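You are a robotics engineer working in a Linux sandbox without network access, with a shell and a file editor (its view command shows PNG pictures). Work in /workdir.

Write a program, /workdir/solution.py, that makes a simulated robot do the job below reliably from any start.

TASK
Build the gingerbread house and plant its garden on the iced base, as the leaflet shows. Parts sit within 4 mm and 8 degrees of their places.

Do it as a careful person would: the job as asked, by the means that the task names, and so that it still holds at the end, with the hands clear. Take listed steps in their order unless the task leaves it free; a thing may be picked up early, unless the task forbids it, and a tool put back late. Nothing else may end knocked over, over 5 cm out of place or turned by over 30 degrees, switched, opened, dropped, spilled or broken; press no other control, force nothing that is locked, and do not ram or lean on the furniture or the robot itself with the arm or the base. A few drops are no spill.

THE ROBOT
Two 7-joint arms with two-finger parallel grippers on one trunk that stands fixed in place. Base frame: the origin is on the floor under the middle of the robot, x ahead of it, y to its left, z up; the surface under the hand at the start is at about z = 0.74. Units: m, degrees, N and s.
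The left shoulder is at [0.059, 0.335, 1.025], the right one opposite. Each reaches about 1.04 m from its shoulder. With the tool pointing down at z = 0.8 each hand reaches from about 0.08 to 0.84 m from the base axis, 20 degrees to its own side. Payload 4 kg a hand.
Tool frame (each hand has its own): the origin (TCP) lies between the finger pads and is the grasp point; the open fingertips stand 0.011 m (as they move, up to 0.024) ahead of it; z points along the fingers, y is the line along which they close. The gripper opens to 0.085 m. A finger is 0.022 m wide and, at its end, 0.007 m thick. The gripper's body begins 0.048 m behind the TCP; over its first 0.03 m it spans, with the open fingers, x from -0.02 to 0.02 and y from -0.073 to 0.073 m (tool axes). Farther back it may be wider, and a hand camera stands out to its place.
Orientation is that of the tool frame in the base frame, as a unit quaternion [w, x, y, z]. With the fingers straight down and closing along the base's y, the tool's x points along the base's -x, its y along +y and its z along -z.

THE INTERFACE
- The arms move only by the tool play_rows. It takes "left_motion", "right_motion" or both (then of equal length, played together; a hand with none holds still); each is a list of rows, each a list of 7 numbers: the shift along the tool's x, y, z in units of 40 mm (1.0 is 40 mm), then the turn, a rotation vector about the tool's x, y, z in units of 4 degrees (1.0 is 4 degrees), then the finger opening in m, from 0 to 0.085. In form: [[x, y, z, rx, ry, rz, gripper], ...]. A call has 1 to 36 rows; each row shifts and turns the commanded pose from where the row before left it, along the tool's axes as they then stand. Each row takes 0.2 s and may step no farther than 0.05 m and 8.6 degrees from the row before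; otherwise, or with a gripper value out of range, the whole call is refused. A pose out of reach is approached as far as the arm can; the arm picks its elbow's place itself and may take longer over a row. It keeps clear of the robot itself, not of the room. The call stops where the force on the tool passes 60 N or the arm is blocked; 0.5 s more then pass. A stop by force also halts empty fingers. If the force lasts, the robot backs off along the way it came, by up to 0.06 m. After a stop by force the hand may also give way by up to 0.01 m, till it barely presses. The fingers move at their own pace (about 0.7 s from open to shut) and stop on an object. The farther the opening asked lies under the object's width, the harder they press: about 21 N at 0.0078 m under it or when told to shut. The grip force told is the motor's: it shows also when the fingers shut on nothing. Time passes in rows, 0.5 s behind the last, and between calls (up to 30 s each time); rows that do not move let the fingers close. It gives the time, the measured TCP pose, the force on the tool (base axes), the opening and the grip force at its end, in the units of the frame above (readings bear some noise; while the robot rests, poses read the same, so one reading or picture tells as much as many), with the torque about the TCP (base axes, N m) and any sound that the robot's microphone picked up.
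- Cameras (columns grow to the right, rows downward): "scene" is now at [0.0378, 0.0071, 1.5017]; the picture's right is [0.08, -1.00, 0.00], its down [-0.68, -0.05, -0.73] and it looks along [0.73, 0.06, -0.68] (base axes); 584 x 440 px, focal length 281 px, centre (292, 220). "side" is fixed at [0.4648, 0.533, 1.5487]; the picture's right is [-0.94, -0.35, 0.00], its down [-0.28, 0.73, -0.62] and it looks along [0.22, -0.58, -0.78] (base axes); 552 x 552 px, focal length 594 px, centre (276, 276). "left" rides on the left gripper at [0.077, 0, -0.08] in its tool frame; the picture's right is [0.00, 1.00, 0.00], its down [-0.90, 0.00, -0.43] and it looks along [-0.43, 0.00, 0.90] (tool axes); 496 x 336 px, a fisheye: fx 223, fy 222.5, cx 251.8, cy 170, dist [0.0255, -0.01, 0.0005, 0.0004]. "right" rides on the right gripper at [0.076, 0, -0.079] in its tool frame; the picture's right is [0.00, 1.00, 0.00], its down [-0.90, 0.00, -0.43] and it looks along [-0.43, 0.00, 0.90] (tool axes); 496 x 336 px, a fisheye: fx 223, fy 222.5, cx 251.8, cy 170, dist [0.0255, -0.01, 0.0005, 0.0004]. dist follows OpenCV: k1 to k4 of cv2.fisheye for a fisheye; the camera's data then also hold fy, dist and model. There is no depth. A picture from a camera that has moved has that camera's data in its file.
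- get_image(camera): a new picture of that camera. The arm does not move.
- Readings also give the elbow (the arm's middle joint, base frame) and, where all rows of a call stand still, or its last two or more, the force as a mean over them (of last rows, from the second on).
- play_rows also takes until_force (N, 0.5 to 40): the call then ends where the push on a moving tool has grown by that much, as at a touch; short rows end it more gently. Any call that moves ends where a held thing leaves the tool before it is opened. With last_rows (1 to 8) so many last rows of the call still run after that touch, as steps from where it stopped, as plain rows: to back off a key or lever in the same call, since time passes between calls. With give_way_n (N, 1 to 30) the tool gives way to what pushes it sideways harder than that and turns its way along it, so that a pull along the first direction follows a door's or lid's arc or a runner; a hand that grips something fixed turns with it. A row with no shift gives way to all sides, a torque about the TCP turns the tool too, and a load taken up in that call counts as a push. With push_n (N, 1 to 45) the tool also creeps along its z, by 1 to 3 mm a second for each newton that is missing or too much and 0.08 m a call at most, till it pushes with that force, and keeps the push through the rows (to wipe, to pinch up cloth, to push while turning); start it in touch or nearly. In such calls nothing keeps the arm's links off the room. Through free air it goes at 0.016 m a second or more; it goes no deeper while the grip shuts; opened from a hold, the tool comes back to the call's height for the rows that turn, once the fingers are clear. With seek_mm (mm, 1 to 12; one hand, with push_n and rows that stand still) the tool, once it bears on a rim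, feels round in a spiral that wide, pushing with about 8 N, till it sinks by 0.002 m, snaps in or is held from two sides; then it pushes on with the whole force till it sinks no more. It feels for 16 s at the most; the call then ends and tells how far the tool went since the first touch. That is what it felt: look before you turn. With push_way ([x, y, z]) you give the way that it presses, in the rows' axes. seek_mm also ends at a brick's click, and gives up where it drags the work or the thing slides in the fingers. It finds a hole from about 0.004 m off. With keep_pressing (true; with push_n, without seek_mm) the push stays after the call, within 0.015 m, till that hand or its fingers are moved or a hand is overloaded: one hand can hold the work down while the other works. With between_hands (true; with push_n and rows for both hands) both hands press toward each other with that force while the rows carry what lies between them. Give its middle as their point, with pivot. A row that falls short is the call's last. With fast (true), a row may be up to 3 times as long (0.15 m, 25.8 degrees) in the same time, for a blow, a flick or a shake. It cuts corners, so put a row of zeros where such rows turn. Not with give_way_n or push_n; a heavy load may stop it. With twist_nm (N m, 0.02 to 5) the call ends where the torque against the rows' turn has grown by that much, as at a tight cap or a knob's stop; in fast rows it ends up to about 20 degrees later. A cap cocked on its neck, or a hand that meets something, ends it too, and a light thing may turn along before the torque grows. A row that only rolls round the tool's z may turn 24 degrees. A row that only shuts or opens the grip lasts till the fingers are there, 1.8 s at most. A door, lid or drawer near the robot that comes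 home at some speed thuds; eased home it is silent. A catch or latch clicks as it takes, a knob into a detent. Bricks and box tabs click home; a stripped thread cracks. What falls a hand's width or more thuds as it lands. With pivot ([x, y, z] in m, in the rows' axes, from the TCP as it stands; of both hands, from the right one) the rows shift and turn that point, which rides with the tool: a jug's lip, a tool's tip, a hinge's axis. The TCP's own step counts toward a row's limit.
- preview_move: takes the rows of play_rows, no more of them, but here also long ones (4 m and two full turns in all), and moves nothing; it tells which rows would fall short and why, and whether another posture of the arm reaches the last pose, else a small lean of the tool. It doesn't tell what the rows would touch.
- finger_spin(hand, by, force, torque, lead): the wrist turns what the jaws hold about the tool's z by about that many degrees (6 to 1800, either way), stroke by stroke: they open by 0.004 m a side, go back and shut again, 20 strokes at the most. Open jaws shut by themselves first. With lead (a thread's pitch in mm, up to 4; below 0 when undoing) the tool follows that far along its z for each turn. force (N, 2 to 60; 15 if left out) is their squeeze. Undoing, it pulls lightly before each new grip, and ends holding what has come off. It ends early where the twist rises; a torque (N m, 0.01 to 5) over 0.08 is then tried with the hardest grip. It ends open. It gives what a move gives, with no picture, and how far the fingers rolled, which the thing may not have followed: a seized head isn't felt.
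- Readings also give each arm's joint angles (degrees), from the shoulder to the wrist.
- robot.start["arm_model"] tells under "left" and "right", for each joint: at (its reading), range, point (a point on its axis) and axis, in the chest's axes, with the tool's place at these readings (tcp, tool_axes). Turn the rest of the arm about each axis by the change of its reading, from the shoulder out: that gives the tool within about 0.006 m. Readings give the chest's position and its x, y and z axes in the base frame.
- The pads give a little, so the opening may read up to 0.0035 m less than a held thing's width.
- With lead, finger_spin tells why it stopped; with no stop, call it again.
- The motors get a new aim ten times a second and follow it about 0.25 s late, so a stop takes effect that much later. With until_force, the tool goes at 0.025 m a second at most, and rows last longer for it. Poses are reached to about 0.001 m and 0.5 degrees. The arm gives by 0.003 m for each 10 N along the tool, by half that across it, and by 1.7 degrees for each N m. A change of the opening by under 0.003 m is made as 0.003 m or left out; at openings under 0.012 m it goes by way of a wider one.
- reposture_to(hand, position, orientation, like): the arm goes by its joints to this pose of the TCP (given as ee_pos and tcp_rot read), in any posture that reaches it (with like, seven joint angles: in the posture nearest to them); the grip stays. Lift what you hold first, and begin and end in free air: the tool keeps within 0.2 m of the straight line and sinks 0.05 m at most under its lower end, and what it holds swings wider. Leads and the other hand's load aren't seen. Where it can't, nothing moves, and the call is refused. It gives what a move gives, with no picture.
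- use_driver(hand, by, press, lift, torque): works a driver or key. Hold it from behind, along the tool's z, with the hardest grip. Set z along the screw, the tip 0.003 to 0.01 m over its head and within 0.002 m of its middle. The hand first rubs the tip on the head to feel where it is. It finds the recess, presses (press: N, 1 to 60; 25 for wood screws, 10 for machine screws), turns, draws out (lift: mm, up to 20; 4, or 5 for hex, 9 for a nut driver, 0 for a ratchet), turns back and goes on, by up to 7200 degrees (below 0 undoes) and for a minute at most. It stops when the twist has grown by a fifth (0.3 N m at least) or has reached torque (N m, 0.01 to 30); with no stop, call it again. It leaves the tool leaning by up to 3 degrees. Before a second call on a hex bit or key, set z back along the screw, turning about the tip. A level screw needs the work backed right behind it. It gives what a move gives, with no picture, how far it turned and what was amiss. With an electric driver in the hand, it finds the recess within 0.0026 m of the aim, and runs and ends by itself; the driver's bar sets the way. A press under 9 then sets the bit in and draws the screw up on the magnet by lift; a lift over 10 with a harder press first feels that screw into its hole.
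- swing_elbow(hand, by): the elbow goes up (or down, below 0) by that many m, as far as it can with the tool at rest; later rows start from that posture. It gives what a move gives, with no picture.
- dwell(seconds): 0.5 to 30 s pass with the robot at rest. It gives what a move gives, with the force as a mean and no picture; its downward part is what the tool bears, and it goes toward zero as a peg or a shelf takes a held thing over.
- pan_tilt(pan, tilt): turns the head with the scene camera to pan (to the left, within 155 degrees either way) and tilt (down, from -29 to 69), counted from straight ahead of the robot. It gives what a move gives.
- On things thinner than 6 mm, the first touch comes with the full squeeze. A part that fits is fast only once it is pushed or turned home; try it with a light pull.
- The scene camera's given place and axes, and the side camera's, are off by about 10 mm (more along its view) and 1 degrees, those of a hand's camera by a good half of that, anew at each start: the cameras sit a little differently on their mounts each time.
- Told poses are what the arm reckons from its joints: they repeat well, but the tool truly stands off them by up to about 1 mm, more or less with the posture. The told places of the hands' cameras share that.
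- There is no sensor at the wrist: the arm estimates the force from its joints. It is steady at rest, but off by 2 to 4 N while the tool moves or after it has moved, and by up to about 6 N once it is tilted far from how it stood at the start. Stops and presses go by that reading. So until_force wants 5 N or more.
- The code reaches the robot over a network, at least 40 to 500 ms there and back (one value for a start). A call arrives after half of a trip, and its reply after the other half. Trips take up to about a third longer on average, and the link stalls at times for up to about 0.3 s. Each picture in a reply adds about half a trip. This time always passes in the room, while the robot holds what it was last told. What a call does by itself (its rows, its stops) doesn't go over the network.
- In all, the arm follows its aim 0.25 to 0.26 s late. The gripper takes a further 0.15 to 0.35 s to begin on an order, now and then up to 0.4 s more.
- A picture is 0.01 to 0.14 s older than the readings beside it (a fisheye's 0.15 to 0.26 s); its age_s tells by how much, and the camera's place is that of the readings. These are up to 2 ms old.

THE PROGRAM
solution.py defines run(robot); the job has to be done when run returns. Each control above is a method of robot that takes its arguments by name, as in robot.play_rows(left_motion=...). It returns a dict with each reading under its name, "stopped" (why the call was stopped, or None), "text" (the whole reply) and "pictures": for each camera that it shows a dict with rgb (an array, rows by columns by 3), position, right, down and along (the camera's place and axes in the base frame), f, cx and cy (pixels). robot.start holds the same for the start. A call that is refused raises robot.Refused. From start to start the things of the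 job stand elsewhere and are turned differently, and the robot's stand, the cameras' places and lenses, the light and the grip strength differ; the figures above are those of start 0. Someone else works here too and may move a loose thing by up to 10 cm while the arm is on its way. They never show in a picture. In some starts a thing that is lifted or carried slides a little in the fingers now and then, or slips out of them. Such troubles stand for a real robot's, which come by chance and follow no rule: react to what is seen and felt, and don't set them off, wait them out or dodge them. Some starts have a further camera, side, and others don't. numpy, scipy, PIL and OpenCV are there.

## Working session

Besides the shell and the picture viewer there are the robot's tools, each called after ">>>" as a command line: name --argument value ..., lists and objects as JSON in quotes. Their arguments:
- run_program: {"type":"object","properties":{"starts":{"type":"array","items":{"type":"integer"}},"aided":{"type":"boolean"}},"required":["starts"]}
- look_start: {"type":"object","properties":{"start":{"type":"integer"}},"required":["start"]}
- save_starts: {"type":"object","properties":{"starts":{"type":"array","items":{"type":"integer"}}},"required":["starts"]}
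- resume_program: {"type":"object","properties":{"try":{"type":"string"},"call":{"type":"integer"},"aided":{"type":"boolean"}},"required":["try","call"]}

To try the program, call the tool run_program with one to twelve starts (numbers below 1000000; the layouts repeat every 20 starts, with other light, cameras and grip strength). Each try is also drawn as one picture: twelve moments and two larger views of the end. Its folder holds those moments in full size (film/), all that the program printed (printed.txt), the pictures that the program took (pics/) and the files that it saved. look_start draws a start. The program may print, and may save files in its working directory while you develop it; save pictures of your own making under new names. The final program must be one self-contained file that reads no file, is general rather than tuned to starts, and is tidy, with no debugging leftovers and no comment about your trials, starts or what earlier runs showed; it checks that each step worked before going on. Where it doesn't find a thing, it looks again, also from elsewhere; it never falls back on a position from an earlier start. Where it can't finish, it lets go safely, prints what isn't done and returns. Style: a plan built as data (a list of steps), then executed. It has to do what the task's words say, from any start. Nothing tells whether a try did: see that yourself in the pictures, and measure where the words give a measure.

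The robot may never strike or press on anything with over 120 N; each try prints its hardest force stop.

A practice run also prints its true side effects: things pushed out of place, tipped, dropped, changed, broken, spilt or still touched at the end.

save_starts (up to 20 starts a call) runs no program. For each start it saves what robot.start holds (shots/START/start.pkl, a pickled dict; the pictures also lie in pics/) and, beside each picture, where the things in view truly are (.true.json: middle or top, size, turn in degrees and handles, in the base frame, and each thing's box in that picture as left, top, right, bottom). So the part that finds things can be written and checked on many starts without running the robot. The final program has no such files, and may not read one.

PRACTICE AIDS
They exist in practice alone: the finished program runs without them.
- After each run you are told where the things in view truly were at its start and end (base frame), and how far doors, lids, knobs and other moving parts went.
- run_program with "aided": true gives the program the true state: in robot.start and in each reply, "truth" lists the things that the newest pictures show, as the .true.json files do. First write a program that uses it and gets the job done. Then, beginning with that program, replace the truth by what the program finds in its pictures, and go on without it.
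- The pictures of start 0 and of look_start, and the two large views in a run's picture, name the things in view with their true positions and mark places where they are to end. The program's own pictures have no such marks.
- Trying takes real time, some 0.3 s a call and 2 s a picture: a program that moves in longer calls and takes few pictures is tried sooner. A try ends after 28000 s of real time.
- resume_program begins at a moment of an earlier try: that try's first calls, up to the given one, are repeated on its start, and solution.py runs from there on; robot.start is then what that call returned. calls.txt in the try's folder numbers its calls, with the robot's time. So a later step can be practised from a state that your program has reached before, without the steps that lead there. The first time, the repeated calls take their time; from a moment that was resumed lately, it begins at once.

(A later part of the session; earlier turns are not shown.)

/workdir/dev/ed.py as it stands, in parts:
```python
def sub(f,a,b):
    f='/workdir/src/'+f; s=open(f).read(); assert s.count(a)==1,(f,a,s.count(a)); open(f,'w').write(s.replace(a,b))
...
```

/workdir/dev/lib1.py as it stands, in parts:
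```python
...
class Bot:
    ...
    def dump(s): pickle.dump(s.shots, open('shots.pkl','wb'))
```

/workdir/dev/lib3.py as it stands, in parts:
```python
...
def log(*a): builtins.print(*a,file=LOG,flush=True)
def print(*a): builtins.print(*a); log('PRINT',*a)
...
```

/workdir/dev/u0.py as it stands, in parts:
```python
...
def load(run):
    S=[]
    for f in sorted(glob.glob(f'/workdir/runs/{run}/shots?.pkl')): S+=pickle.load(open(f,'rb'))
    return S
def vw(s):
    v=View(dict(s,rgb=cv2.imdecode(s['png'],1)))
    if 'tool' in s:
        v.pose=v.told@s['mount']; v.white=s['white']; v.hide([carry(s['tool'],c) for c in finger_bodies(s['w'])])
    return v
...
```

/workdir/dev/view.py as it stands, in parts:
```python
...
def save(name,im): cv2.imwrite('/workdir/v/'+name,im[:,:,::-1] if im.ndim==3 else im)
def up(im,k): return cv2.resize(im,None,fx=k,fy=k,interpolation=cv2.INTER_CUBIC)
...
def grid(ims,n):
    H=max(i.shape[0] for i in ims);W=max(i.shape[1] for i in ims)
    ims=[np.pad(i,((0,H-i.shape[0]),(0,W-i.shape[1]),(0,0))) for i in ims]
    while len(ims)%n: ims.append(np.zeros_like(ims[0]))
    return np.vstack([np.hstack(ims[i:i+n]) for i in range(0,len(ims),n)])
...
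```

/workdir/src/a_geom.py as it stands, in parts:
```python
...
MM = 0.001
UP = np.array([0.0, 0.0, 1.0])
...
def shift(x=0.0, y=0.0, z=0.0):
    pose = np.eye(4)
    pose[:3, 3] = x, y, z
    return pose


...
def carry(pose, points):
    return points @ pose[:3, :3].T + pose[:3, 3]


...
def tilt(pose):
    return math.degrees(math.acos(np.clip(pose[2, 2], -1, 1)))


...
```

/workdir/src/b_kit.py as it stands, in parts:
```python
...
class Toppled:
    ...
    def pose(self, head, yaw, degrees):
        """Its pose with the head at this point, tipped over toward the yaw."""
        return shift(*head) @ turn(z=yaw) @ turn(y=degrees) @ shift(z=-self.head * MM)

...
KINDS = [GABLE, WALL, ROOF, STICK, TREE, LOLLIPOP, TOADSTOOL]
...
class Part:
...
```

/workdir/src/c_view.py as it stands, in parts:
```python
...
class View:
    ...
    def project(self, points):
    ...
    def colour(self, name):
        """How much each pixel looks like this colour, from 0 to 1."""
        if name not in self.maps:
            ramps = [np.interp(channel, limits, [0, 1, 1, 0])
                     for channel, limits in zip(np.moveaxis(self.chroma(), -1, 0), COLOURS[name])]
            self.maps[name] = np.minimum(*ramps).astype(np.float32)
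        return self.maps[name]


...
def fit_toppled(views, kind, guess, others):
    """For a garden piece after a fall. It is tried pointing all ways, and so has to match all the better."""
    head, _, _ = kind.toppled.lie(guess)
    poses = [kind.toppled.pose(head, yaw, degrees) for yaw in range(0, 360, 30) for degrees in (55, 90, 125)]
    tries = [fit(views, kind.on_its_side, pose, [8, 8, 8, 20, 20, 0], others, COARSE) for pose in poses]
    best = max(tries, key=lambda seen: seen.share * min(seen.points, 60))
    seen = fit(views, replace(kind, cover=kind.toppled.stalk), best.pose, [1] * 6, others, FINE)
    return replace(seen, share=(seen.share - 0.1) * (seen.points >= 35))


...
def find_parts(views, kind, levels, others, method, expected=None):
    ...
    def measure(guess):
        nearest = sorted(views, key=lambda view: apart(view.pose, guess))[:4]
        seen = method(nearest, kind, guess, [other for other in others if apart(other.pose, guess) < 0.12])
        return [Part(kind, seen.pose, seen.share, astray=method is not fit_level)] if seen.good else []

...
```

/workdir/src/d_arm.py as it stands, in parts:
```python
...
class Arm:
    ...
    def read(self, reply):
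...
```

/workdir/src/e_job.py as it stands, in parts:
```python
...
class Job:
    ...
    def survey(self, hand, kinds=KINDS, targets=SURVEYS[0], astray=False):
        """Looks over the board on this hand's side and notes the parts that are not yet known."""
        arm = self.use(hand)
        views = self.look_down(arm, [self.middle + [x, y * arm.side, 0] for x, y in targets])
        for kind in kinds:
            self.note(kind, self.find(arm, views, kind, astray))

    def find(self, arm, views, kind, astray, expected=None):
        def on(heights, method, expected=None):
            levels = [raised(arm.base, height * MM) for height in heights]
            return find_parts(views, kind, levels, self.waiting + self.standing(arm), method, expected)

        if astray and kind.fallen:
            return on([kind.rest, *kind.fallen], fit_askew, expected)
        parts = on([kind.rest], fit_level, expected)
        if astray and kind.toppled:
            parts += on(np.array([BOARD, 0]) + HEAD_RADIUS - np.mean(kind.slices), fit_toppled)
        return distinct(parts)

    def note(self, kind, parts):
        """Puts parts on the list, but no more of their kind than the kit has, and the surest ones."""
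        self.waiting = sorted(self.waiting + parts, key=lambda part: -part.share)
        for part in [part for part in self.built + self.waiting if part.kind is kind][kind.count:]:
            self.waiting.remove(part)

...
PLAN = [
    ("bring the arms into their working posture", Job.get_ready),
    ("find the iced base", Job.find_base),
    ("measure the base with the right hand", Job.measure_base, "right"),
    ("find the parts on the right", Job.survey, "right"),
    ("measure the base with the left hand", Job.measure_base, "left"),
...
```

```bash
cd /workdir && sed -i 's/if n: D/if n and sh: D/' dev/z2.py && python3 dev/z2.py
```

```text
('gable', 2) 48 [0.73 0.73 0.81 0.9  0.95]
('gable', 4) 56 [0.77 0.78 0.8  0.83 0.87]
('lollipop', 2) 38 [0.95 0.98 1.   1.   1.  ]
('lollipop', 4) 56 [0.89 1.   1.   1.   1.  ]
('roof', 2) 54 [0.76 0.83 0.88 0.9  0.97]
('roof', 4) 56 [0.72 0.74 0.8  0.84 0.93]
('stick', 2) 20 [0.82 0.84 0.86 0.88 0.93]
('stick', 4) 28 [0.56 0.58 0.64 0.68 0.75]
('toadstool', 2) 38 [0.83 0.85 0.89 0.9  0.94]
('toadstool', 4) 56 [0.72 0.76 0.77 0.8  0.91]
('tree', 2) 56 [0.85 0.86 0.91 0.94 1.  ]
('tree', 4) 56 [0.85 0.89 0.94 0.96 1.  ]
('wall', 2) 53 [0.77 0.81 0.83 0.86 0.96]
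('wall', 4) 57 [0.77 0.83 0.86 0.88 0.93]
('gable', 2) 48 [-1.4  -1.3  -1.2  -1.6  -1.1  -0.3   0.74] [1.2  1.5  1.9  1.1  0.2  0.4  0.96]
('gable', 3) 10 [-3.9  -1.3  -0.9  -0.7   0.1  -1.6   0.58] [0.4  4.2  0.7  1.8  3.   0.2  0.82]
('gable', 6) 20 [-1.6  -1.2  -1.9  -0.7  -0.4  -0.6   0.68] [1.6  1.3  0.6  0.1  0.4  0.5  0.83]
('lollipop', 2) 16 [-0.7  -0.4  -0.   -0.1   0.   -0.    0.87] [ 1.   0.6  1.1  0.3  0.3 -0.   1. ]
('lollipop', 3) 4 [-0.6  -0.6   1.2   0.   -0.1  -0.    0.85] [ 0.4   0.2   2.1   0.1   0.1  -0.    0.92]
('lollipop', 6) 20 [-1.3  -1.2  -0.2  -0.2  -0.2   0.    0.87] [0.6  1.1  2.7  0.4  0.3  0.   0.99]
('roof', 2) 39 [-1.5 -2.7 -1.  -0.6 -2.3 -2.   0.6] [ 1.7   1.6   0.9   2.2  -0.2   1.9   0.83]
('roof', 3) 11 [ 1.1  -0.2  -1.   -7.2  -0.8  -1.9   0.56] [5.8  1.8  3.8  0.4  6.2  9.2  0.89]
('roof', 6) 20 [ 0.3  -2.2  -2.   -0.8   1.1  -1.1   0.68] [4.   1.5  0.8  0.6  2.8  0.9  0.78]
('stick', 2) 15 [-1.   -0.4  -1.9   0.   -0.6  -0.7   0.73] [ 0.5   1.   -0.5   0.    0.9   0.7   0.89]
('stick', 3) 6 [-3.6  -5.   -4.2   0.   -6.5  -0.8   0.69] [ 1.1   0.3  -0.5   0.    0.1   9.7   0.83]
('stick', 6) 10 [-1.1  -0.8  -1.8   0.   -0.6  -1.1   0.58] [2.2  1.5  0.6  0.   0.2  0.9  0.79]
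('toadstool', 2) 16 [-0.7  -0.7  -0.9  -0.4  -0.6   0.    0.88] [0.5  0.8  0.2  0.4  0.1  0.   0.94]
('toadstool', 3) 8 [-1.2  -0.8  -1.5  -0.3  -0.2  -0.    0.84] [ 0.8   0.5   0.6   0.2   0.3  -0.    0.96]
('toadstool', 6) 20 [-1.3 -0.9 -1.4 -0.4 -0.8 -0.   0.8] [ 1.5   1.2   1.7   1.    0.9  -0.    0.92]
('tree', 2) 24 [-0.7  -0.8  -0.2  -0.7  -0.9  -0.    0.95] [ 0.8  1.   1.3 -0.   0.3 -0.   1. ]
('tree', 3) 14 [-0.6  -1.3   0.   -1.3  -1.    0.    0.59] [ 0.6  0.4  1.3 -0.2  0.3  0.   1. ]
('tree', 6) 30 [-0.8  -1.2  -0.5  -1.9  -1.7  -0.    0.77] [ 1.3   1.8   2.2   0.6   0.6  -0.    0.97]
('wall', 2) 48 [-1.3  -1.8  -2.3  -1.6  -0.4  -0.3   0.79] [1.   0.8  1.   1.5  0.8  0.3  0.96]
('wall', 6) 20 [-0.1  -1.8  -2.6  -2.5  -2.2  -1.5   0.61] [1.8  1.1  1.3  2.1  0.   1.4  0.93]
('measure_hold', 'lollipop') 16 [0.52 0.54 0.57 0.6  0.67]
('measure_hold', 'roof') 40 [0.68 0.71 0.74 0.85 0.99]
('measure_hold', 'stick') 15 [0.62 0.7  0.81 0.85 0.92]
('measure_hold', 'toadstool') 16 [0.79 0.82 0.88 0.94 1.  ]
('measure_hold', 'tree') 26 [0.83 0.84 0.87 0.89 0.98]
('reach_round', 'gable') 46 [0.65 0.77 0.82 0.9  0.98]
('reach_round', 'lollipop') 36 [0.7  0.71 0.76 0.82 1.  ]
('reach_round', 'roof') 48 [0.07 0.66 0.91 0.93 0.97]
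('reach_round', 'stick') 19 [0.77 0.77 0.81 0.83 0.89]
('reach_round', 'toadstool') 36 [0.67 0.73 0.8  0.84 0.95]
('reach_round', 'tree') 54 [0.79 0.8  0.85 0.89 0.99]
('reach_round', 'wall') 51 [0.54 0.62 0.69 0.75 0.9 ]
```

```bash
cd /workdir && cat > dev/z3.py <<'E'
exec(open('dev/u0.py').read())
import re
def things(s):
    t=s['truth']; return (t['things'] if isinstance(t,dict) else t) or []
def cases():
    for run in ['047_start905','048_start906','048_start907','048_start908','048_start909']:
        S=load(run); step=None; dropped=False; last=None
        for l in open(f'runs/{run}/log.txt'):
            if l.startswith('=='): step=l[3:].split(' #')[0]; dropped=False; cnt=0
            if 'slipped' in l: dropped=True
            m=re.match(r'\s+parts (tree|lollipop|toadstool) \[([\d, ]+)\]',l)
            if m and dropped and m[2]!=last:
                last=m[2]; idx=[int(x) for x in m[2].split(',')]; cnt+=1
                if cnt<=4: yield run,step,m[1],idx,[S[i] for i in idx]
if __name__=='__main__':
    pickle.dump(list(cases()),open('dev/cases.pkl','wb'))
    C=pickle.load(open('dev/cases.pkl','rb')); print(len(C))
    for n,(run,step,k,idx,S) in enumerate(C):
        if k=='tree': continue
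        T={tuple(np.round(np.array(x['centre'])*1000).astype(int).tolist()):x.get('tilt') for s in S for x in things(s) if k in x['name'] and x.get('tilt',0)>8}
        print(n,run[-3:],step,len(idx),T)
E
python3 dev/z3.py; python3 - <<'E'
import pickle
C=pickle.load(open('/workdir/dev/cases.pkl','rb'))
t=C[20][4][0]['truth']; t=t['things'] if isinstance(t,dict) else t
print([x for x in t if 'loll' in x['name']])
E
```

```text
128
9 905 right lollipop 5 {(628, -255, 756): 83}
10 905 right lollipop 4 {(628, -255, 756): 83}
11 905 right lollipop 3 {(628, -255, 756): 83}
12 905 right lollipop 3 {(666, -207, 756): 83}
13 905 left lollipop 5 {(597, 141, 756): 83}
14 905 left lollipop 4 {(597, 141, 756): 83}
15 905 left lollipop 3 {(597, 141, 756): 83}
16 905 left lollipop 3 {(668, 186, 756): 83}
17 905 left toadstool 5 {(630, 138, 757): 74}
18 905 left toadstool 4 {(630, 138, 757): 74}
19 905 left toadstool 3 {(630, 138, 757): 74}
20 905 left toadstool 3 {(668, 197, 757): 74}
21 905 right toadstool 5 {(591, -150, 760): 93}
22 905 right toadstool 4 {(591, -150, 760): 93}
23 905 right toadstool 3 {(591, -150, 760): 93}
24 905 right toadstool 3 {(667, -215, 757): 74}
35 906 right lollipop 5 {(297, -398, 8): 83}
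36 906 right lollipop 4 {(297, -398, 8): 83}
37 906 right lollipop 5 {(297, -398, 8): 83}
38 906 right lollipop 4 {(297, -398, 8): 83}
39 906 left lollipop 5 {(603, 69, 772): 83, (297, -398, 8): 83}
40 906 left lollipop 4 {(603, 69, 772): 83, (297, -398, 8): 83}
41 906 left lollipop 2 {(603, 69, 772): 83, (297, -398, 8): 83}
42 906 left lollipop 4 {(603, 69, 772): 83, (297, -398, 8): 83}
43 906 left toadstool 5 {(614, 168, 757): 74}
44 906 left toadstool 4 {(614, 168, 757): 74}
45 906 left toadstool 3 {(614, 168, 757): 74}
46 906 left toadstool 3 {(668, 197, 757): 74}
47 906 right toadstool 5 {(573, -142, 765): 36}
48 906 right toadstool 2 {(573, -142, 765): 36}
49 906 right toadstool 2 {(573, -142, 765): 36}
50 906 right toadstool 2 {(573, -142, 765): 36}
63 907 right lollipop 5 {(562, -245, 772): 83}
64 907 right lollipop 2 {(562, -245, 772): 83}
65 907 right lollipop 2 {(562, -245, 772): 83}
66 907 right lollipop 2 {(562, -245, 772): 83}
67 907 left lollipop 5 {(596, 77, 772): 83, (562, -245, 772): 83}
68 907 left lollipop 4 {(596, 77, 772): 83, (562, -245, 772): 83}
69 907 left lollipop 2 {(596, 77, 772): 83, (562, -245, 772): 83}
70 907 left lollipop 2 {(596, 77, 772): 83, (562, -245, 772): 83}
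71 907 left toadstool 5 {(632, 125, 757): 74}
72 907 left toadstool 4 {(632, 125, 757): 74}
73 907 left toadstool 3 {(632, 125, 757): 74}
74 907 left toadstool 3 {(638, 130, 757): 74}
75 907 right toadstool 5 {(572, -140, 765): 36}
76 907 right toadstool 2 {(572, -140, 765): 36}
77 907 right toadstool 2 {(572, -140, 765): 36}
78 907 right toadstool 2 {(572, -140, 765): 36}
91 908 right lollipop 5 {}
92 908 right lollipop 2 {}
93 908 right lollipop 2 {}
94 908 right lollipop 2 {}
95 908 left lollipop 5 {(599, 98, 772): 83}
96 908 left lollipop 4 {(599, 98, 772): 83}
97 908 left lollipop 3 {(599, 98, 772): 83}
98 908 left lollipop 3 {(665, 222, 756): 83, (597, -202, 765): 109}
99 908 left toadstool 5 {(665, 241, 757): 74}
100 908 left toadstool 4 {(665, 241, 757): 74}
101 908 left toadstool 3 {(665, 241, 757): 74}
102 908 left toadstool 3 {(667, 196, 757): 74}
103 908 right toadstool 5 {}
104 908 right toadstool 2 {}
116 909 right lollipop 5 {}
117 909 right lollipop 2 {}
118 909 left lollipop 5 {(570, 32, 772): 83}
119 909 left lollipop 4 {(570, 32, 772): 83}
120 909 left lollipop 3 {(570, 32, 772): 83}
121 909 left lollipop 3 {(568, 41, 772): 83}
122 909 left toadstool 5 {(665, 241, 757): 74}
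123 909 left toadstool 4 {(665, 241, 757): 74}
124 909 left toadstool 3 {(665, 241, 757): 74}
125 909 left toadstool 3 {(668, 196, 757): 74}
126 909 right toadstool 5 {}
127 909 right toadstool 2 {}
[{'name': 'orange lollipop', 'centre': [0.575, 0.02, 0.78], 'size': [0.02, 0.02, 0.059], 'yaw': 27.0, 'tilt': 0, 'foot_top_z': [0.751, 0.81]}, {'name': 'orange lollipop', 'centre': [0.575, -0.04, 0.78], 'size': [0.02, 0.02, 0.059], 'yaw': -120.0, 'tilt': 0, 'foot_top_z': [0.751, 0.81]}]
```

```bash
cd /workdir && sed -n '/== right lollipop/,/== left lollipop/p' runs/048_start908/log.txt | cut -c1-150 | head -34; cat > dev/z4.py <<'E'
exec(open('dev/u0.py').read())
C=pickle.load(open('dev/cases.pkl','rb'))
ims=[]
for n,p in ((40,(603,69,772)),(68,(596,77,772)),(97,(599,98,772)),(120,(570,32,772)),(64,(562,-245,772)),(76,(572,-140,765))):
    V=[vw(s) for s in C[n][4]]; p=np.array(p)*MM
    V=sorted(V,key=lambda v:np.linalg.norm(v.pose[:3,3]-p))[:2]
    for v in V:
        c=v.project(p); ims.append(up(cv2.getRectSubPix(v.rgb,(70,70),tuple(c.tolist())),4))
save('z4.png',grid(ims,4))
E
python3 dev/z4.py
```

```text
== right lollipop #820 t=0
    parts lollipop [140, 141] [(568.2, -310.5, 763.4, -0.0)] shares [1.0, 1.0]
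    lower #836 [ 0.3  0.1 -0.1] False sq 0.0
    fit reach_round lollipop [142] [-0.2  0.7 -0.2  0.0  0.0  0.0] 0.74/50 err[-0.0  0.2 -0.7] tilt0
    fit reach_round lollipop [140, 141, 142] [-0.1 -0.0 -0.3 -0.0  0.0  0.0] 0.87/118 err[ 0.1 -0.6 -0.8] tilt0
    grip #842 True w 19.2 sq 13.0
    INJECT drop near [ -84.0 -153.0  121.0]
PRINT The lollipop slipped out of the fingers; looking for it.
    fit measure_placed lollipop [143, 144] [-0.0  0.0  0.0  0.0  0.0  0.0] 0.00/64 err[  6.5 165.7 -14.8] tilt3
    fit measure_placed lollipop [143, 144, 145, 146, 147] [-0.0  0.0  0.0  0.0  0.0  0.0] 0.00/136 err[  6.5 165.7 -14.8] tilt3
    parts lollipop [143, 144, 145, 146, 147] [(578.2, -216.2, 763.7, -0.0)] shares [0.62, 0.0]
    parts lollipop [148, 149] [(568.5, -214.9, 763.6, -0.0)] shares [0.57, 0.54]
    lower #879 [-0.4 -0.1  0.5] False sq 0.0
    fit reach_round lollipop [150] [ 1.2 -6.4  0.8  0.0 -0.0 -0.0] 0.52/48 err[  0.7 -15.3 -13.6] tilt3
    parts lollipop [151, 152] [(569.7, -215.2, 763.6, -0.0)] shares [0.59, 0.59]
    lower #892 [-0.5 -0.1  0.5] False sq 0.0
    fit reach_round lollipop [153] [-0.4 -6.1  0.9  0.0 -0.0  0.0] 0.60/48 err[  0.3 -15.4 -13.6] tilt3
    parts lollipop [154, 155] [(569.5, -215.2, 763.5, -0.0)] shares [0.57, 0.57]
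    lower #911 [ 0.1  0.1 -0.5] False sq 0.1
    fit reach_round lollipop [156] [ 0.2 -6.4  0.8 -0.0 -0.0  0.0] 0.56/48 err[  0.7 -15.6 -13.6] tilt3
    parts lollipop [157, 158] [(569.8, -215.0, 763.6, -0.0)] shares [0.58, 0.58]
    lower #930 [0.2 0.0 0.4] False sq 0.1
    fit reach_round lollipop [159] [ 0.1 -6.0  0.6  0.0 -0.0  0.0] 0.50/48 err[  0.9 -15.1 -13.8] tilt3
    parts lollipop [160, 161] [(569.3, -215.2, 763.6, -0.0)] shares [0.57, 0.57]
    lower #943 [0.1 0.1 0.5] False sq 0.1
    fit reach_round lollipop [162] [ 0.1 -6.0  0.7  0.0 -0.0  0.0] 0.50/48 err[  0.4 -15.3 -13.7] tilt3
    parts lollipop [163, 164] [(569.5, -215.3, 763.5, -0.0)] shares [0.59, 0.59]
    lower #962 [0.0 0.5 0.5] False sq 0.0
    fit reach_round lollipop [165] [-0.5 -5.9  0.7 -0.0 -0.0  0.0] 0.50/48 err[ -0.0 -15.2 -13.7] tilt3
    parts lollipop [166, 167] [(569.5, -215.1, 763.6, -0.0)] shares [0.59, 0.59]
    lower #975 [0.1 0.2 0.9] False sq 0.1
    fit reach_round lollipop [168] [-0.1 -5.8  0.8  0.0 -0.0  0.0] 0.56/48 err[  0.3 -14.9 -13.7] tilt3
    parts lollipop [169, 170] [(569.4, -215.2, 763.6, -0.0)] shares [0.59, 0.57]
    lower #994 [-0.1  0.4  0.4] False sq 0.0
```

View /workdir/v/z4.png

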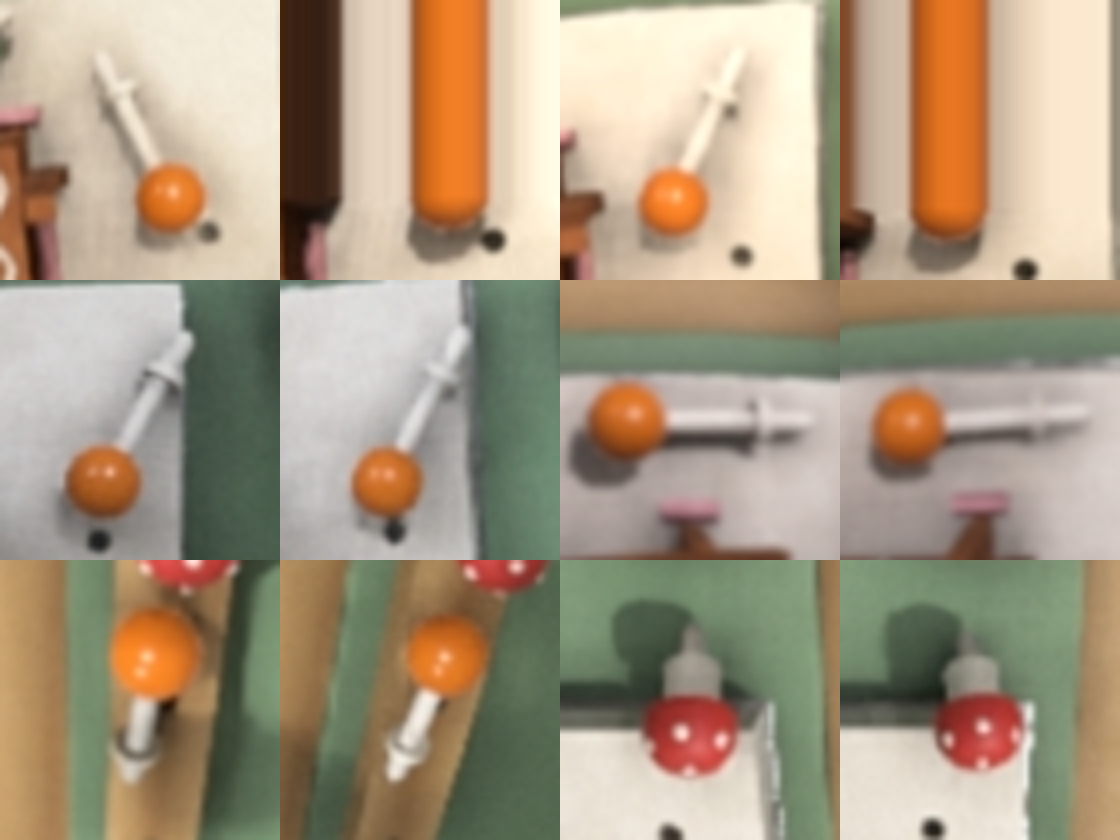

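```bash
cd /workdir && for f in runs/0[2-4]*/log.txt; do awk -v f=$f '/^==/{s=$0} /INJECT/{inj=1} /grip #/{g=$0; inj=0} /slipped/{if(!inj) print f, s, "|", g}' $f; done | sed -E 's/ +/ /g; s/runs.//; s/.log.txt//' | head -20; grep -l slipped runs/0{35,44}*/printed.txt | xargs grep slipped; for r in 048_start907 048_start909; do sed -n '/== pepper/,/== first tree/p' runs/$r/log.txt | cut -c1-160; done
```

```text
034_start128 == left roof #298 t=0 | grip #326 True w 17.5 sq 6.1
048_start907 == peppermint stick on the ridge #427 t=0 | grip #453 True w 12.0 sq 7.2
048_start907 == first tree #533 t=0 | grip #649 True w 21.6 sq 6.9
048_start909 == peppermint stick on the ridge #391 t=0 | grip #415 True w 12.0 sq 14.1
runs/035_start137/printed.txt:The tree slipped out of the fingers; looking for it.
runs/035_start139/printed.txt:The toadstool slipped out of the fingers; looking for it.
runs/044_start148/printed.txt:The tree slipped out of the fingers; looking for it.
== peppermint stick on the ridge #427 t=0
    parts stick [72, 73] [(799.9, -10.5, 764.3, 90.0)] shares [0.86, 0.86, 0.85, 0.84, 0.73, 0.7]
    lower #443 [-0.2  0.1  0.6] False sq 0.0
    fit reach_round stick [74] [ 0.3  0.2 -0.0  0.0 -0.0  0.2] 0.83/121 err[-0.2 -0.7  0.2] tilt9
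    fit reach_round stick [72, 73, 74] [ 0.2  0.1 -0.2 -0.0  0.0  0.2] 0.82/286 err[-0.4 -0.8  0.1] tilt9
    grip #453 True w 12.0 sq 7.2
      stop right stopped in row 5 (right hand): the held thing left the tool; the comma [ 1.5 -0.9 -0.8]
PRINT The stick slipped out of the fingers; looking for it.
    fit measure_placed stick [75, 76] [ 1.2  2.6  0.0  0.0  0.1 -3.1] 0.01/136 err[144.3  11.5  96.2] tilt27
    fit measure_placed stick [75, 76, 77, 78, 79] [ 0.2 -1.3  0.6  0.0 -0.3 -0.8] 0.01/407 err[144.4   1.7  95.7] tilt27
    parts stick [75, 76, 77, 78, 79] [] shares [0.45, 0.23, 0.12, 0.09, 0.03, 0.03]
    parts stick [80, 81, 82, 83] [(798.6, -10.9, 764.6, 90.8)] shares [0.7, 0.7, 0.7, 0.7, 0.7, 0.7]
    parts stick [84, 85] [(799.2, -9.7, 763.9, 90.8)] shares [0.85, 0.85, 0.85, 0.85, 0.85, 0.85]
    lower #502 [-0.4 -0.7  0.1] False sq 0.1
    fit reach_round stick [86] [ 0.2  0.4  0.1  0.0 -0.0  0.2] 0.80/122 err[ 0.4 -0.8 -0.1] tilt27
    fit reach_round stick [84, 85, 86] [ 0.1  0.3  0.1 -0.0 -0.0  0.2] 0.81/292 err[ 0.4 -0.9 -0.0] tilt27
    grip #510 True w 12.0 sq 6.8
    fit measure_hold stick [87] [-0.3  0.1 -0.7  0.0  0.1 -0.3] 0.82/80 err[-1.4  0.3  1.3] tilt36
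    lower #524 [0.4 0.5 0.6] False sq 7.0
    fit measure_placed stick [88, 89] [-0.8 -0.3 -0.8  0.0 -0.7 -0.9] 0.88/146 err[-2.1  0.6  0.1] tilt24
== first tree #533 t=0
== peppermint stick on the ridge #391 t=0
    parts stick [67, 68] [(799.5, -10.5, 763.2, 89.9)] shares [0.88, 0.88, 0.88, 0.86, 0.74, 0.73]
    lower #403 [0.5 0.8 0.6] False sq 0.1
    fit reach_round stick [69] [ 0.0  0.0  0.1 -0.0 -0.1  0.2] 0.88/130 err[-0.5 -0.5 -0.7] tilt9
    fit reach_round stick [67, 68, 69] [ 0.0  0.0  0.0 -0.0 -0.0  0.1] 0.86/306 err[-0.5 -0.5 -0.8] tilt9
    grip #415 True w 12.0 sq 14.1
      stop right stopped in row 5 (right hand): the held thing left the tool; the comma [-0.1 -1.3  1.8]
PRINT The stick slipped out of the fingers; looking for it.
    fit measure_placed stick [70, 71] [ 2.4 -1.6  0.8 -0.0  0.1  2.6] 0.04/152 err[147.5  -9.0  95.6] tilt117
    fit measure_placed stick [70, 71, 72, 73, 74] [ 1.0  1.4 -0.2 -0.0  0.0  2.1] 0.02/431 err[146.5  -4.6  94.3] tilt117
    parts stick [70, 71, 72, 73, 74] [] shares [0.25, 0.2, 0.12, 0.11, 0.06, 0.02]
    parts stick [75, 76, 77, 78] [(799.5, -11.9, 763.7, 89.8)] shares [0.75, 0.75, 0.75, 0.75, 0.75, 0.74]
    parts stick [79, 80] [(799.4, -11.1, 765.5, 90.0), (801.1, 28.7, 755.9, 90.1)] shares [0.92, 0.91, 0.9, 0.9, 0.9, 0.9]
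    lower #465 [-0.0  0.4 -0.3] False sq 0.2
    fit reach_round stick [81] [-0.4 -0.0 -0.7 -0.0 -0.1  0.1] 0.86/130 err[-0.4 -0.4  0.8] tilt117
    fit reach_round stick [79, 80, 81] [-0.3 -0.1 -1.1 -0.0 -0.2  0.1] 0.89/307 err[-0.3 -0.5  0.4] tilt117
    grip #477 True w 12.0 sq 15.5
    fit measure_hold stick [82] [ 1.0 -0.3 -0.5  0.0  0.3 -0.1] 0.82/89 err[-0.9 -0.3 -0.1] tilt108
    lower #491 [-0.0 -0.3 -0.3] False sq 15.5
    fit measure_placed stick [83, 84] [ 0.4  0.4 -0.3  0.0  0.0 -1.1] 0.86/154 err[-1.0  0.5 -0.8] tilt99
== first tree #500 t=0
```

```bash
cd /workdir && grep -h "fit measure_hold" runs/02[4-9]*/log.txt runs/0[34]*/log.txt | python3 -c "
import sys,re,collections
N=collections.Counter()
for l in sys.stdin:
    m=re.match(r'\s+fit (\w+) (\w+) \[([\d, ]+)\] \[(.*?)\] ([\d.]+)/(\d+) ?(.*)',l)
    v=[float(x) for x in m[4].split()]; N[m[2]]+=1
    if abs(v[2])>2.0 or abs(v[0])>1.5 or abs(v[4])>2.5: print(m[2],v,m[5],m[7])
print(N)
"; cat dev/inj2.py | head -30
```

```text
wall [-2.0, 0.3, -0.7, 0.4, 1.6, -0.2] 0.94 err[-0.8  0.2 -0.8] tilt1
roof [-1.8, -0.0, 0.1, 0.1, 1.5, 0.0] 0.74 err[0.0 0.2 0.5] tilt35
lollipop [1.8, 0.2, -0.8, -0.2, 0.8, 0.0] 0.59 err[ 2.9  1.4 -2.2] tilt1
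roof [-1.0, 0.1, -5.8, -0.1, -0.2, 1.1] 0.76 err[-1.2  0.2  1.4] tilt35
lollipop [2.0, 0.1, -1.5, -0.1, 1.3, 0.0] 0.50 err[ 2.0 -0.4 -2.8] tilt0
roof [-1.8, -0.4, 0.9, 0.2, 1.0, -0.3] 0.72 err[ 0.0 -0.1  0.4] tilt35
roof [0.2, 0.2, -3.1, -0.0, -2.2, 0.7] 0.96 err[ 0.3 -0.2 -0.3] tilt33
gable [-2.0, 0.0, 4.3, -0.1, 2.1, -0.3] 0.85 err[ -1.0   0.9 -10.4] tilt1
gable [-2.1, -0.2, 5.2, -0.7, 2.0, -0.8] 0.86 err[ -1.4  -0.2 -12.0] tilt0
gable [0.1, 0.4, -2.7, 0.0, -0.2, 0.4] 0.94 err[-0.5  0.5 -2.5] tilt1
gable [0.4, 0.3, -2.7, 0.1, -0.6, 0.1] 0.93 err[ 0.4  0.5 -2.9] tilt0
gable [0.6, -0.1, -2.2, 0.5, 0.1, -0.1] 0.93 err[-0.2  0.0 -1.9] tilt1
wall [-0.1, 0.1, -2.7, -0.1, 0.7, 0.3] 0.96 err[ 0.1  0.2 -2.8] tilt1
gable [-0.1, 0.1, -2.2, -0.3, -0.1, 0.4] 0.90 err[ 0.2  0.1 -1.4] tilt0
gable [-0.5, 0.2, -2.5, -0.4, 0.4, 0.2] 0.86 err[-0.1  0.1 -2.4] tilt1
gable [-0.0, 0.2, -2.5, -0.2, 0.1, 0.3] 0.56 err[ 0.4 -0.1 -2.4] tilt7
gable [0.1, 0.3, -2.5, -0.4, 0.0, 0.3] 0.67 err[ 0.2  0.7 -2.3] tilt1
lollipop [0.3, 0.4, 2.1, 0.0, 0.0, 0.0] 0.58 err[ 2.4  0.9 -1.5] tilt4
lollipop [0.4, 0.3, 2.5, 0.0, 0.1, -0.0] 0.55 err[ 3.8  1.4 -1.8] tilt5
lollipop [0.5, 0.2, 3.0, -0.0, 0.1, 0.0] 0.58 err[ 4.1  1.0 -2.0] tilt6
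lollipop [0.6, 0.2, 2.6, 0.0, 0.0, 0.0] 0.59 err[ 4.4  1.5 -1.9] tilt7
lollipop [0.5, 0.3, 3.0, 0.0, 0.0, 0.0] 0.65 err[ 4.5  1.7 -1.4] tilt8
lollipop [0.6, 0.4, 3.1, 0.0, -0.0, 0.0] 0.58 err[ 4.2  1.0 -2.5] tilt8
roof [-1.5, 0.3, -3.7, 0.2, 0.6, -0.6] 0.72 err[-0.5 -0.2  0.3] tilt34
toadstool [0.1, 0.3, 2.8, 0.1, -0.1, 0.0] 1.00 err[-0.7  0.8  1.4] tilt0
toadstool [0.2, 0.1, 2.3, 0.1, -0.1, -0.0] 0.83 err[-0.5 -0.3  0.6] tilt1
toadstool [0.2, -0.0, 2.2, -0.0, -0.2, -0.0] 1.00 err[-0.4 -0.2 -0.4] tilt1
toadstool [0.3, -0.1, 2.3, -0.0, -0.2, 0.0] 1.00 err[-0.7 -0.1  0.3] tilt2
lollipop [-0.1, -0.2, -4.0, 0.0, -0.0, -0.0] 0.24 err[ 0.5 -0.4 -3.9] tilt1
tree [-0.0, -0.1, -3.2, 0.1, -0.5, 0.0] 0.71 err[-0.9  0.3 -2.0] tilt3
toadstool [-0.3, -0.2, -5.7, -0.1, 0.3, -0.0] 0.48 err[ 3.8  0.5 -1.4] tilt36
roof [-1.1, -0.1, -2.9, -0.0, 0.5, 0.6] 0.76 err[-0.2 -0.2  0.1] tilt35
toadstool [-0.2, -0.3, -3.6, -0.1, 0.2, 0.0] 0.43 err[ 3.2 -0.5 -0.9] tilt36
lollipop [-0.1, -0.3, -3.4, 0.0, -0.0, 0.0] 0.17 err[-0.3  0.2 -4.0] tilt0
roof [-0.8, -0.4, -6.1, 0.3, -0.3, 0.2] 0.72 err[ 0.2 -0.5  0.5] tilt33
Counter({'tree': 98, 'roof': 66, 'toadstool': 61, 'lollipop': 59, 'gable': 47, 'stick': 30, 'wall': 29})


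# ======== injection: the fingers open somewhere on the way with a roof; then look round and go on by the truth
import os
_rng=np.random.default_rng(int.from_bytes(os.urandom(4),'little')); _play=Arm.play; _D=dict(armed=False,n={})
_seat=Job.seat
def seat(s,arm,kind,place,wary):
    k=_D['n'].get(STATE['step'],0)
    if kind in DROP_KINDS and k<DROPS: _D['n'][STATE['step']]=k+1; _D['armed']=True; _D['row']=int(_rng.integers(*DROP_ROWS))
    try: return _seat(s,arm,kind,place,wary)
    finally: _D['armed']=False
Job.seat=seat
def play(s,rows,**k):
    if _D['armed'] and s.holding:
        r=_D['row']; _D['row']-=len(rows)
        if r<len(rows):
            _D['armed']=False; rows=[list(x) for x in rows[:r+3]]
            for x in rows[r:]: x[6]=s.opening+0.012
            try: _play(s,rows+[[0]*6+[s.opening+0.012]]*2,**k)
            finally: log('    INJECT drop near',(between(s.base,s.tool)[:3,3]*1000).round(0))
            s.holding=None; s.aim=s.tool; raise Dropped('x')
    return _play(s,rows,**k)
Arm.play=play
DROP_KINDS=(ROOF,); DROPS=3; DROP_ROWS=(6,27)
PLAN=[p for p in PLAN if not any(w in p[0] for w in ('tree','lolli','toad','stick','whole'))]
```

```bash
cd /workdir && cp -r src dev/src_v5 && cat dev/ed.py && cat > dev/z5.py <<'E'
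exec(open('dev/u0.py').read())
C=pickle.load(open('dev/cases.pkl','rb'))
def things(s):
    t=s['truth']; return (t['things'] if isinstance(t,dict) else t) or []
CZ=dict(tree=16,lollipop=16,toadstool=7); KN={k.name:k for k in KINDS}
class A_: pass
def case(n):
    run,step,k,idx,S=C[n]; kind=KN[k]; arm=A_(); arm.base=S[0]['base']
    job=Job.__new__(Job); job.built=[Part(p[3],p[4]) for p in PLAN[6:13]]; job.waiting=[]
    T={(x['name'],)+tuple(x['centre']):x for s in S for x in things(s)}; tgt=[]
    for x in T.values():
        kk=[q for q in CZ if q in x['name']]
        if not kk: continue
        if x['tilt']<3 and abs(x['centre'][2]-.764-CZ[kk[0]]*MM)<.002: job.waiting.append(Part(KN[kk[0]],shift(*x['centre'][:2],.764)))
        elif kk[0]==k and x['centre'][2]>.7: tgt.append(x)
    t=time.time(); P=job.find(arm,[vw(s) for s in S],kind,True); out=[]
    for p in P:
        c=carry(p.pose,CZ[k]*MM*UP)
        e=min([np.linalg.norm(c-x['centre'])*1000 for x in tgt]+[999]); out.append('t%.0f s%.2f e%.0f'%(tilt(p.pose),p.share,e))
    return '%d %s %s v%d true%s | %s'%(n,run[-3:],k,len(S),[(x['tilt'],round(x['centre'][2]*1000)) for x in tgt],'; '.join(out))
if __name__=='__main__':
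    from multiprocessing import Pool
    N=[int(a) for a in sys.argv[1:]] or range(len(C))
    for r in Pool(2).map(case,N): print(r)
E
time OMP_NUM_THREADS=1 OPENBLAS_NUM_THREADS=1 python3 dev/z5.py 10 11 39 40 41 47 48 63 64 67 68 69 75 76 91 92 95 96 97 118 119 120 121
```

```text
def sub(f,a,b):
    f='/workdir/src/'+f; s=open(f).read(); assert s.count(a)==1,(f,a,s.count(a)); open(f,'w').write(s.replace(a,b))
def cut(f,a,b,new):
    f='/workdir/src/'+f; s=open(f).read(); i=s.index(a); j=s.index(b,i) if b else len(s); open(f,'w').write(s[:i]+new+s[j:])
A,B,C,D,E='a_geom.py','b_kit.py','c_view.py','d_arm.py','e_job.py'
10 905 lollipop v4 true[(83, 756)] | t84 s0.89 e0
11 905 lollipop v3 true[(83, 756)] | t87 s0.90 e0
39 906 lollipop v5 true[(83, 772)] | t35 s0.81 e33
40 906 lollipop v4 true[(83, 772)] | t79 s0.87 e15; t0 s0.57 e20
41 906 lollipop v2 true[(83, 772)] | t54 s0.90 e35
47 906 toadstool v5 true[(3, 771), (36, 765)] | t0 s0.88 e1; t38 s0.86 e1
48 906 toadstool v2 true[(3, 771), (36, 765)] | t44 s0.80 e1
63 907 lollipop v5 true[(83, 772)] | t77 s0.88 e3; t0 s0.54 e38
64 907 lollipop v2 true[(83, 772)] | t82 s0.90 e3; t0 s0.56 e39
67 907 lollipop v5 true[(83, 772), (83, 772)] | t26 s0.84 e30; t57 s0.84 e11
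68 907 lollipop v4 true[(83, 772), (83, 772)] | t65 s0.88 e31; t0 s0.59 e15
69 907 lollipop v2 true[(83, 772), (83, 772)] | t72 s0.84 e36
75 907 toadstool v5 true[(36, 765)] | t38 s0.84 e2
76 907 toadstool v2 true[(36, 765)] | t49 s0.85 e4
91 908 lollipop v5 true[(3, 794)] | t9 s0.90 e10
92 908 lollipop v2 true[(3, 794)] | t5 s0.90 e3; t0 s0.57 e17
95 908 lollipop v5 true[(83, 772), (3, 794)] | t50 s0.89 e27
96 908 lollipop v4 true[(83, 772), (3, 794)] | t41 s0.85 e25
97 908 lollipop v3 true[(83, 772), (3, 794)] | t41 s0.90 e35
118 909 lollipop v5 true[(83, 772)] | t29 s0.88 e29
119 909 lollipop v4 true[(83, 772)] | t72 s0.71 e23; t0 s0.53 e10
120 909 lollipop v3 true[(83, 772)] | t18 s0.90 e27
121 909 lollipop v3 true[(83, 772)] | t21 s0.90 e29
real	2m20.280s
user	4m35.858s
sys	0m0.470s
```

```bash
cd /workdir && python3 - <<'E'
exec(open('dev/ed.py').read())
sub(C,'''            self.maps[name] = np.minimum(*ramps).astype(np.float32)
''','''            if name == "white":  # on the icing it shows only against its own shadow
                light = np.log(self.rgb[..., 2] + 4.0)
                ramps.append(np.interp(light - cv2.GaussianBlur(light, (0, 0), 4), (-0.03, 0.05), (0, 1)))
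            self.maps[name] = np.min(ramps, 0).astype(np.float32)
''')
sub(C,"return [Part(kind, seen.pose, seen.share, astray=method is not fit_level)] if seen.good else []","return [Part(kind, seen.pose, seen.share)] if seen.good else []")
sub(E,'''            self.note(kind, self.find(arm, views, kind, astray))
''','''            self.note(kind, self.find(arm, views, kind, astray), astray)
''')
sub(E,'''        if astray and kind.toppled:
            parts += on(''','''        if astray and kind.toppled:
            parts = [part for part in parts if part.share > 0.7]
            parts += on(''')
sub(E,'''    def note(self, kind, parts):''','''    def note(self, kind, parts, astray=True):''')
sub(E,'''        self.waiting = sorted(self.waiting + parts, key=lambda part: -part.share)
''','''        self.waiting += [replace(part, astray=astray) for part in parts]
        self.waiting.sort(key=lambda part: -part.share)
''')
E
time OMP_NUM_THREADS=1 OPENBLAS_NUM_THREADS=1 python3 dev/z5.py 10 11 39 40 41 48 64 67 68 69 76 95 96 97 118 119 120 121
```

```text
10 905 lollipop v4 true[(83, 756)] | t84 s0.89 e0
11 905 lollipop v3 true[(83, 756)] | t85 s0.90 e0
39 906 lollipop v5 true[(83, 772)] | t86 s0.81 e2
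40 906 lollipop v4 true[(83, 772)] | t82 s0.87 e1
41 906 lollipop v2 true[(83, 772)] | t83 s0.90 e1
48 906 toadstool v2 true[(3, 771), (36, 765)] | t40 s0.79 e1
64 907 lollipop v2 true[(83, 772)] | t82 s0.90 e3
67 907 lollipop v5 true[(83, 772), (83, 772)] | t87 s0.88 e1; t83 s0.84 e3
68 907 lollipop v4 true[(83, 772), (83, 772)] | t81 s0.88 e1
69 907 lollipop v2 true[(83, 772), (83, 772)] | t83 s0.88 e1
76 907 toadstool v2 true[(36, 765)] | t42 s0.81 e3
95 908 lollipop v5 true[(83, 772), (3, 794)] | t86 s0.90 e2
96 908 lollipop v4 true[(83, 772), (3, 794)] | t9 s0.84 e26
97 908 lollipop v3 true[(83, 772), (3, 794)] | t90 s0.90 e1
118 909 lollipop v5 true[(83, 772)] | t83 s0.90 e1
119 909 lollipop v4 true[(83, 772)] | 
120 909 lollipop v3 true[(83, 772)] | t21 s0.90 e26
121 909 lollipop v3 true[(83, 772)] | t87 s0.90 e1
real	1m30.333s
user	2m39.058s
sys	0m0.403s
```

```bash
cd /workdir && python3 - <<'E'
exec(open('dev/ed.py').read())
sub(C,"key=lambda seen: seen.share * min(seen.points, 60))","key=lambda seen: (seen.share - 0.4) * seen.points)")
E
time OMP_NUM_THREADS=1 OPENBLAS_NUM_THREADS=1 timeout 570 python3 dev/z5.py $(python3 -c "
import pickle
C=pickle.load(open('dev/cases.pkl','rb')); print(*[n for n,c in enumerate(C) if len(c[3])==3 or n in (96,119,40,68,76)])") | sed -E 's/true//; s/lollipop/lol/; s/toadstool/toad/'
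```

```text
7 905 tree v3 [(103, 757)] | t101 s0.87 e1
8 905 tree v3 [(103, 757)] | t101 s0.87 e1
11 905 lol v3 [(83, 756)] | t85 s0.90 e0
12 905 lol v3 [(83, 756)] | t86 s0.90 e1
15 905 lol v3 [(83, 756)] | t89 s0.90 e2
16 905 lol v3 [(83, 756)] | t87 s0.90 e2
19 905 toad v3 [(74, 757)] | t81 s0.86 e1
20 905 toad v3 [(74, 757)] | t84 s0.86 e2
23 905 toad v3 [(93, 760)] | t100 s0.79 e1
24 905 toad v3 [(74, 757)] | t85 s0.83 e1
30 906 tree v3 [(103, 757)] | t104 s0.86 e1
31 906 tree v3 [(103, 757)] | t102 s0.84 e2
34 906 tree v3 [(103, 773)] | t110 s0.87 e3
40 906 lol v4 [(83, 772)] | t83 s0.87 e1
45 906 toad v3 [(74, 757)] | t86 s0.83 e1
46 906 toad v3 [(74, 757)] | t86 s0.82 e1
53 907 tree v3 [(103, 757)] | t104 s0.83 e1
54 907 tree v3 [(103, 757)] | t100 s0.84 e2
57 907 tree v3 [(118, 755)] | t124 s0.74 e3
58 907 tree v3 [(103, 757)] | t101 s0.88 e1
62 907 tree v3 [(103, 749)] | t102 s0.88 e3
68 907 lol v4 [(83, 772), (83, 772)] | t81 s0.88 e1
73 907 toad v3 [(74, 757)] | t82 s0.83 e2
74 907 toad v3 [(74, 757)] | t80 s0.84 e2
76 907 toad v2 [(36, 765)] | t42 s0.81 e3
81 908 tree v3 [(103, 757)] | t103 s0.85 e2
82 908 tree v3 [(103, 757)] | t100 s0.87 e2
85 908 tree v3 [(103, 757)] | t104 s0.86 e2
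86 908 tree v3 [(103, 757)] | t101 s0.84 e2
96 908 lol v4 [(83, 772), (3, 794)] | t82 s0.83 e1
97 908 lol v3 [(83, 772), (3, 794)] | t90 s0.90 e1
98 908 lol v3 [(83, 756), (109, 765)] | t89 s0.90 e0
101 908 toad v3 [(74, 757)] | t82 s0.84 e1
102 908 toad v3 [(74, 757)] | t85 s0.87 e2
110 909 tree v3 [(109, 759)] | t109 s0.79 e3
111 909 tree v3 [(103, 757)] | t103 s0.83 e1
115 909 tree v3 [(88, 751)] | t86 s0.88 e2
119 909 lol v4 [(83, 772)] | 
120 909 lol v3 [(83, 772)] | t89 s0.90 e1
121 909 lol v3 [(83, 772)] | t87 s0.90 e1
124 909 toad v3 [(74, 757)] | t85 s0.86 e2
125 909 toad v3 [(74, 757)] | t86 s0.85 e2
real	3m10.770s
user	5m48.079s
sys	0m0.572s
```

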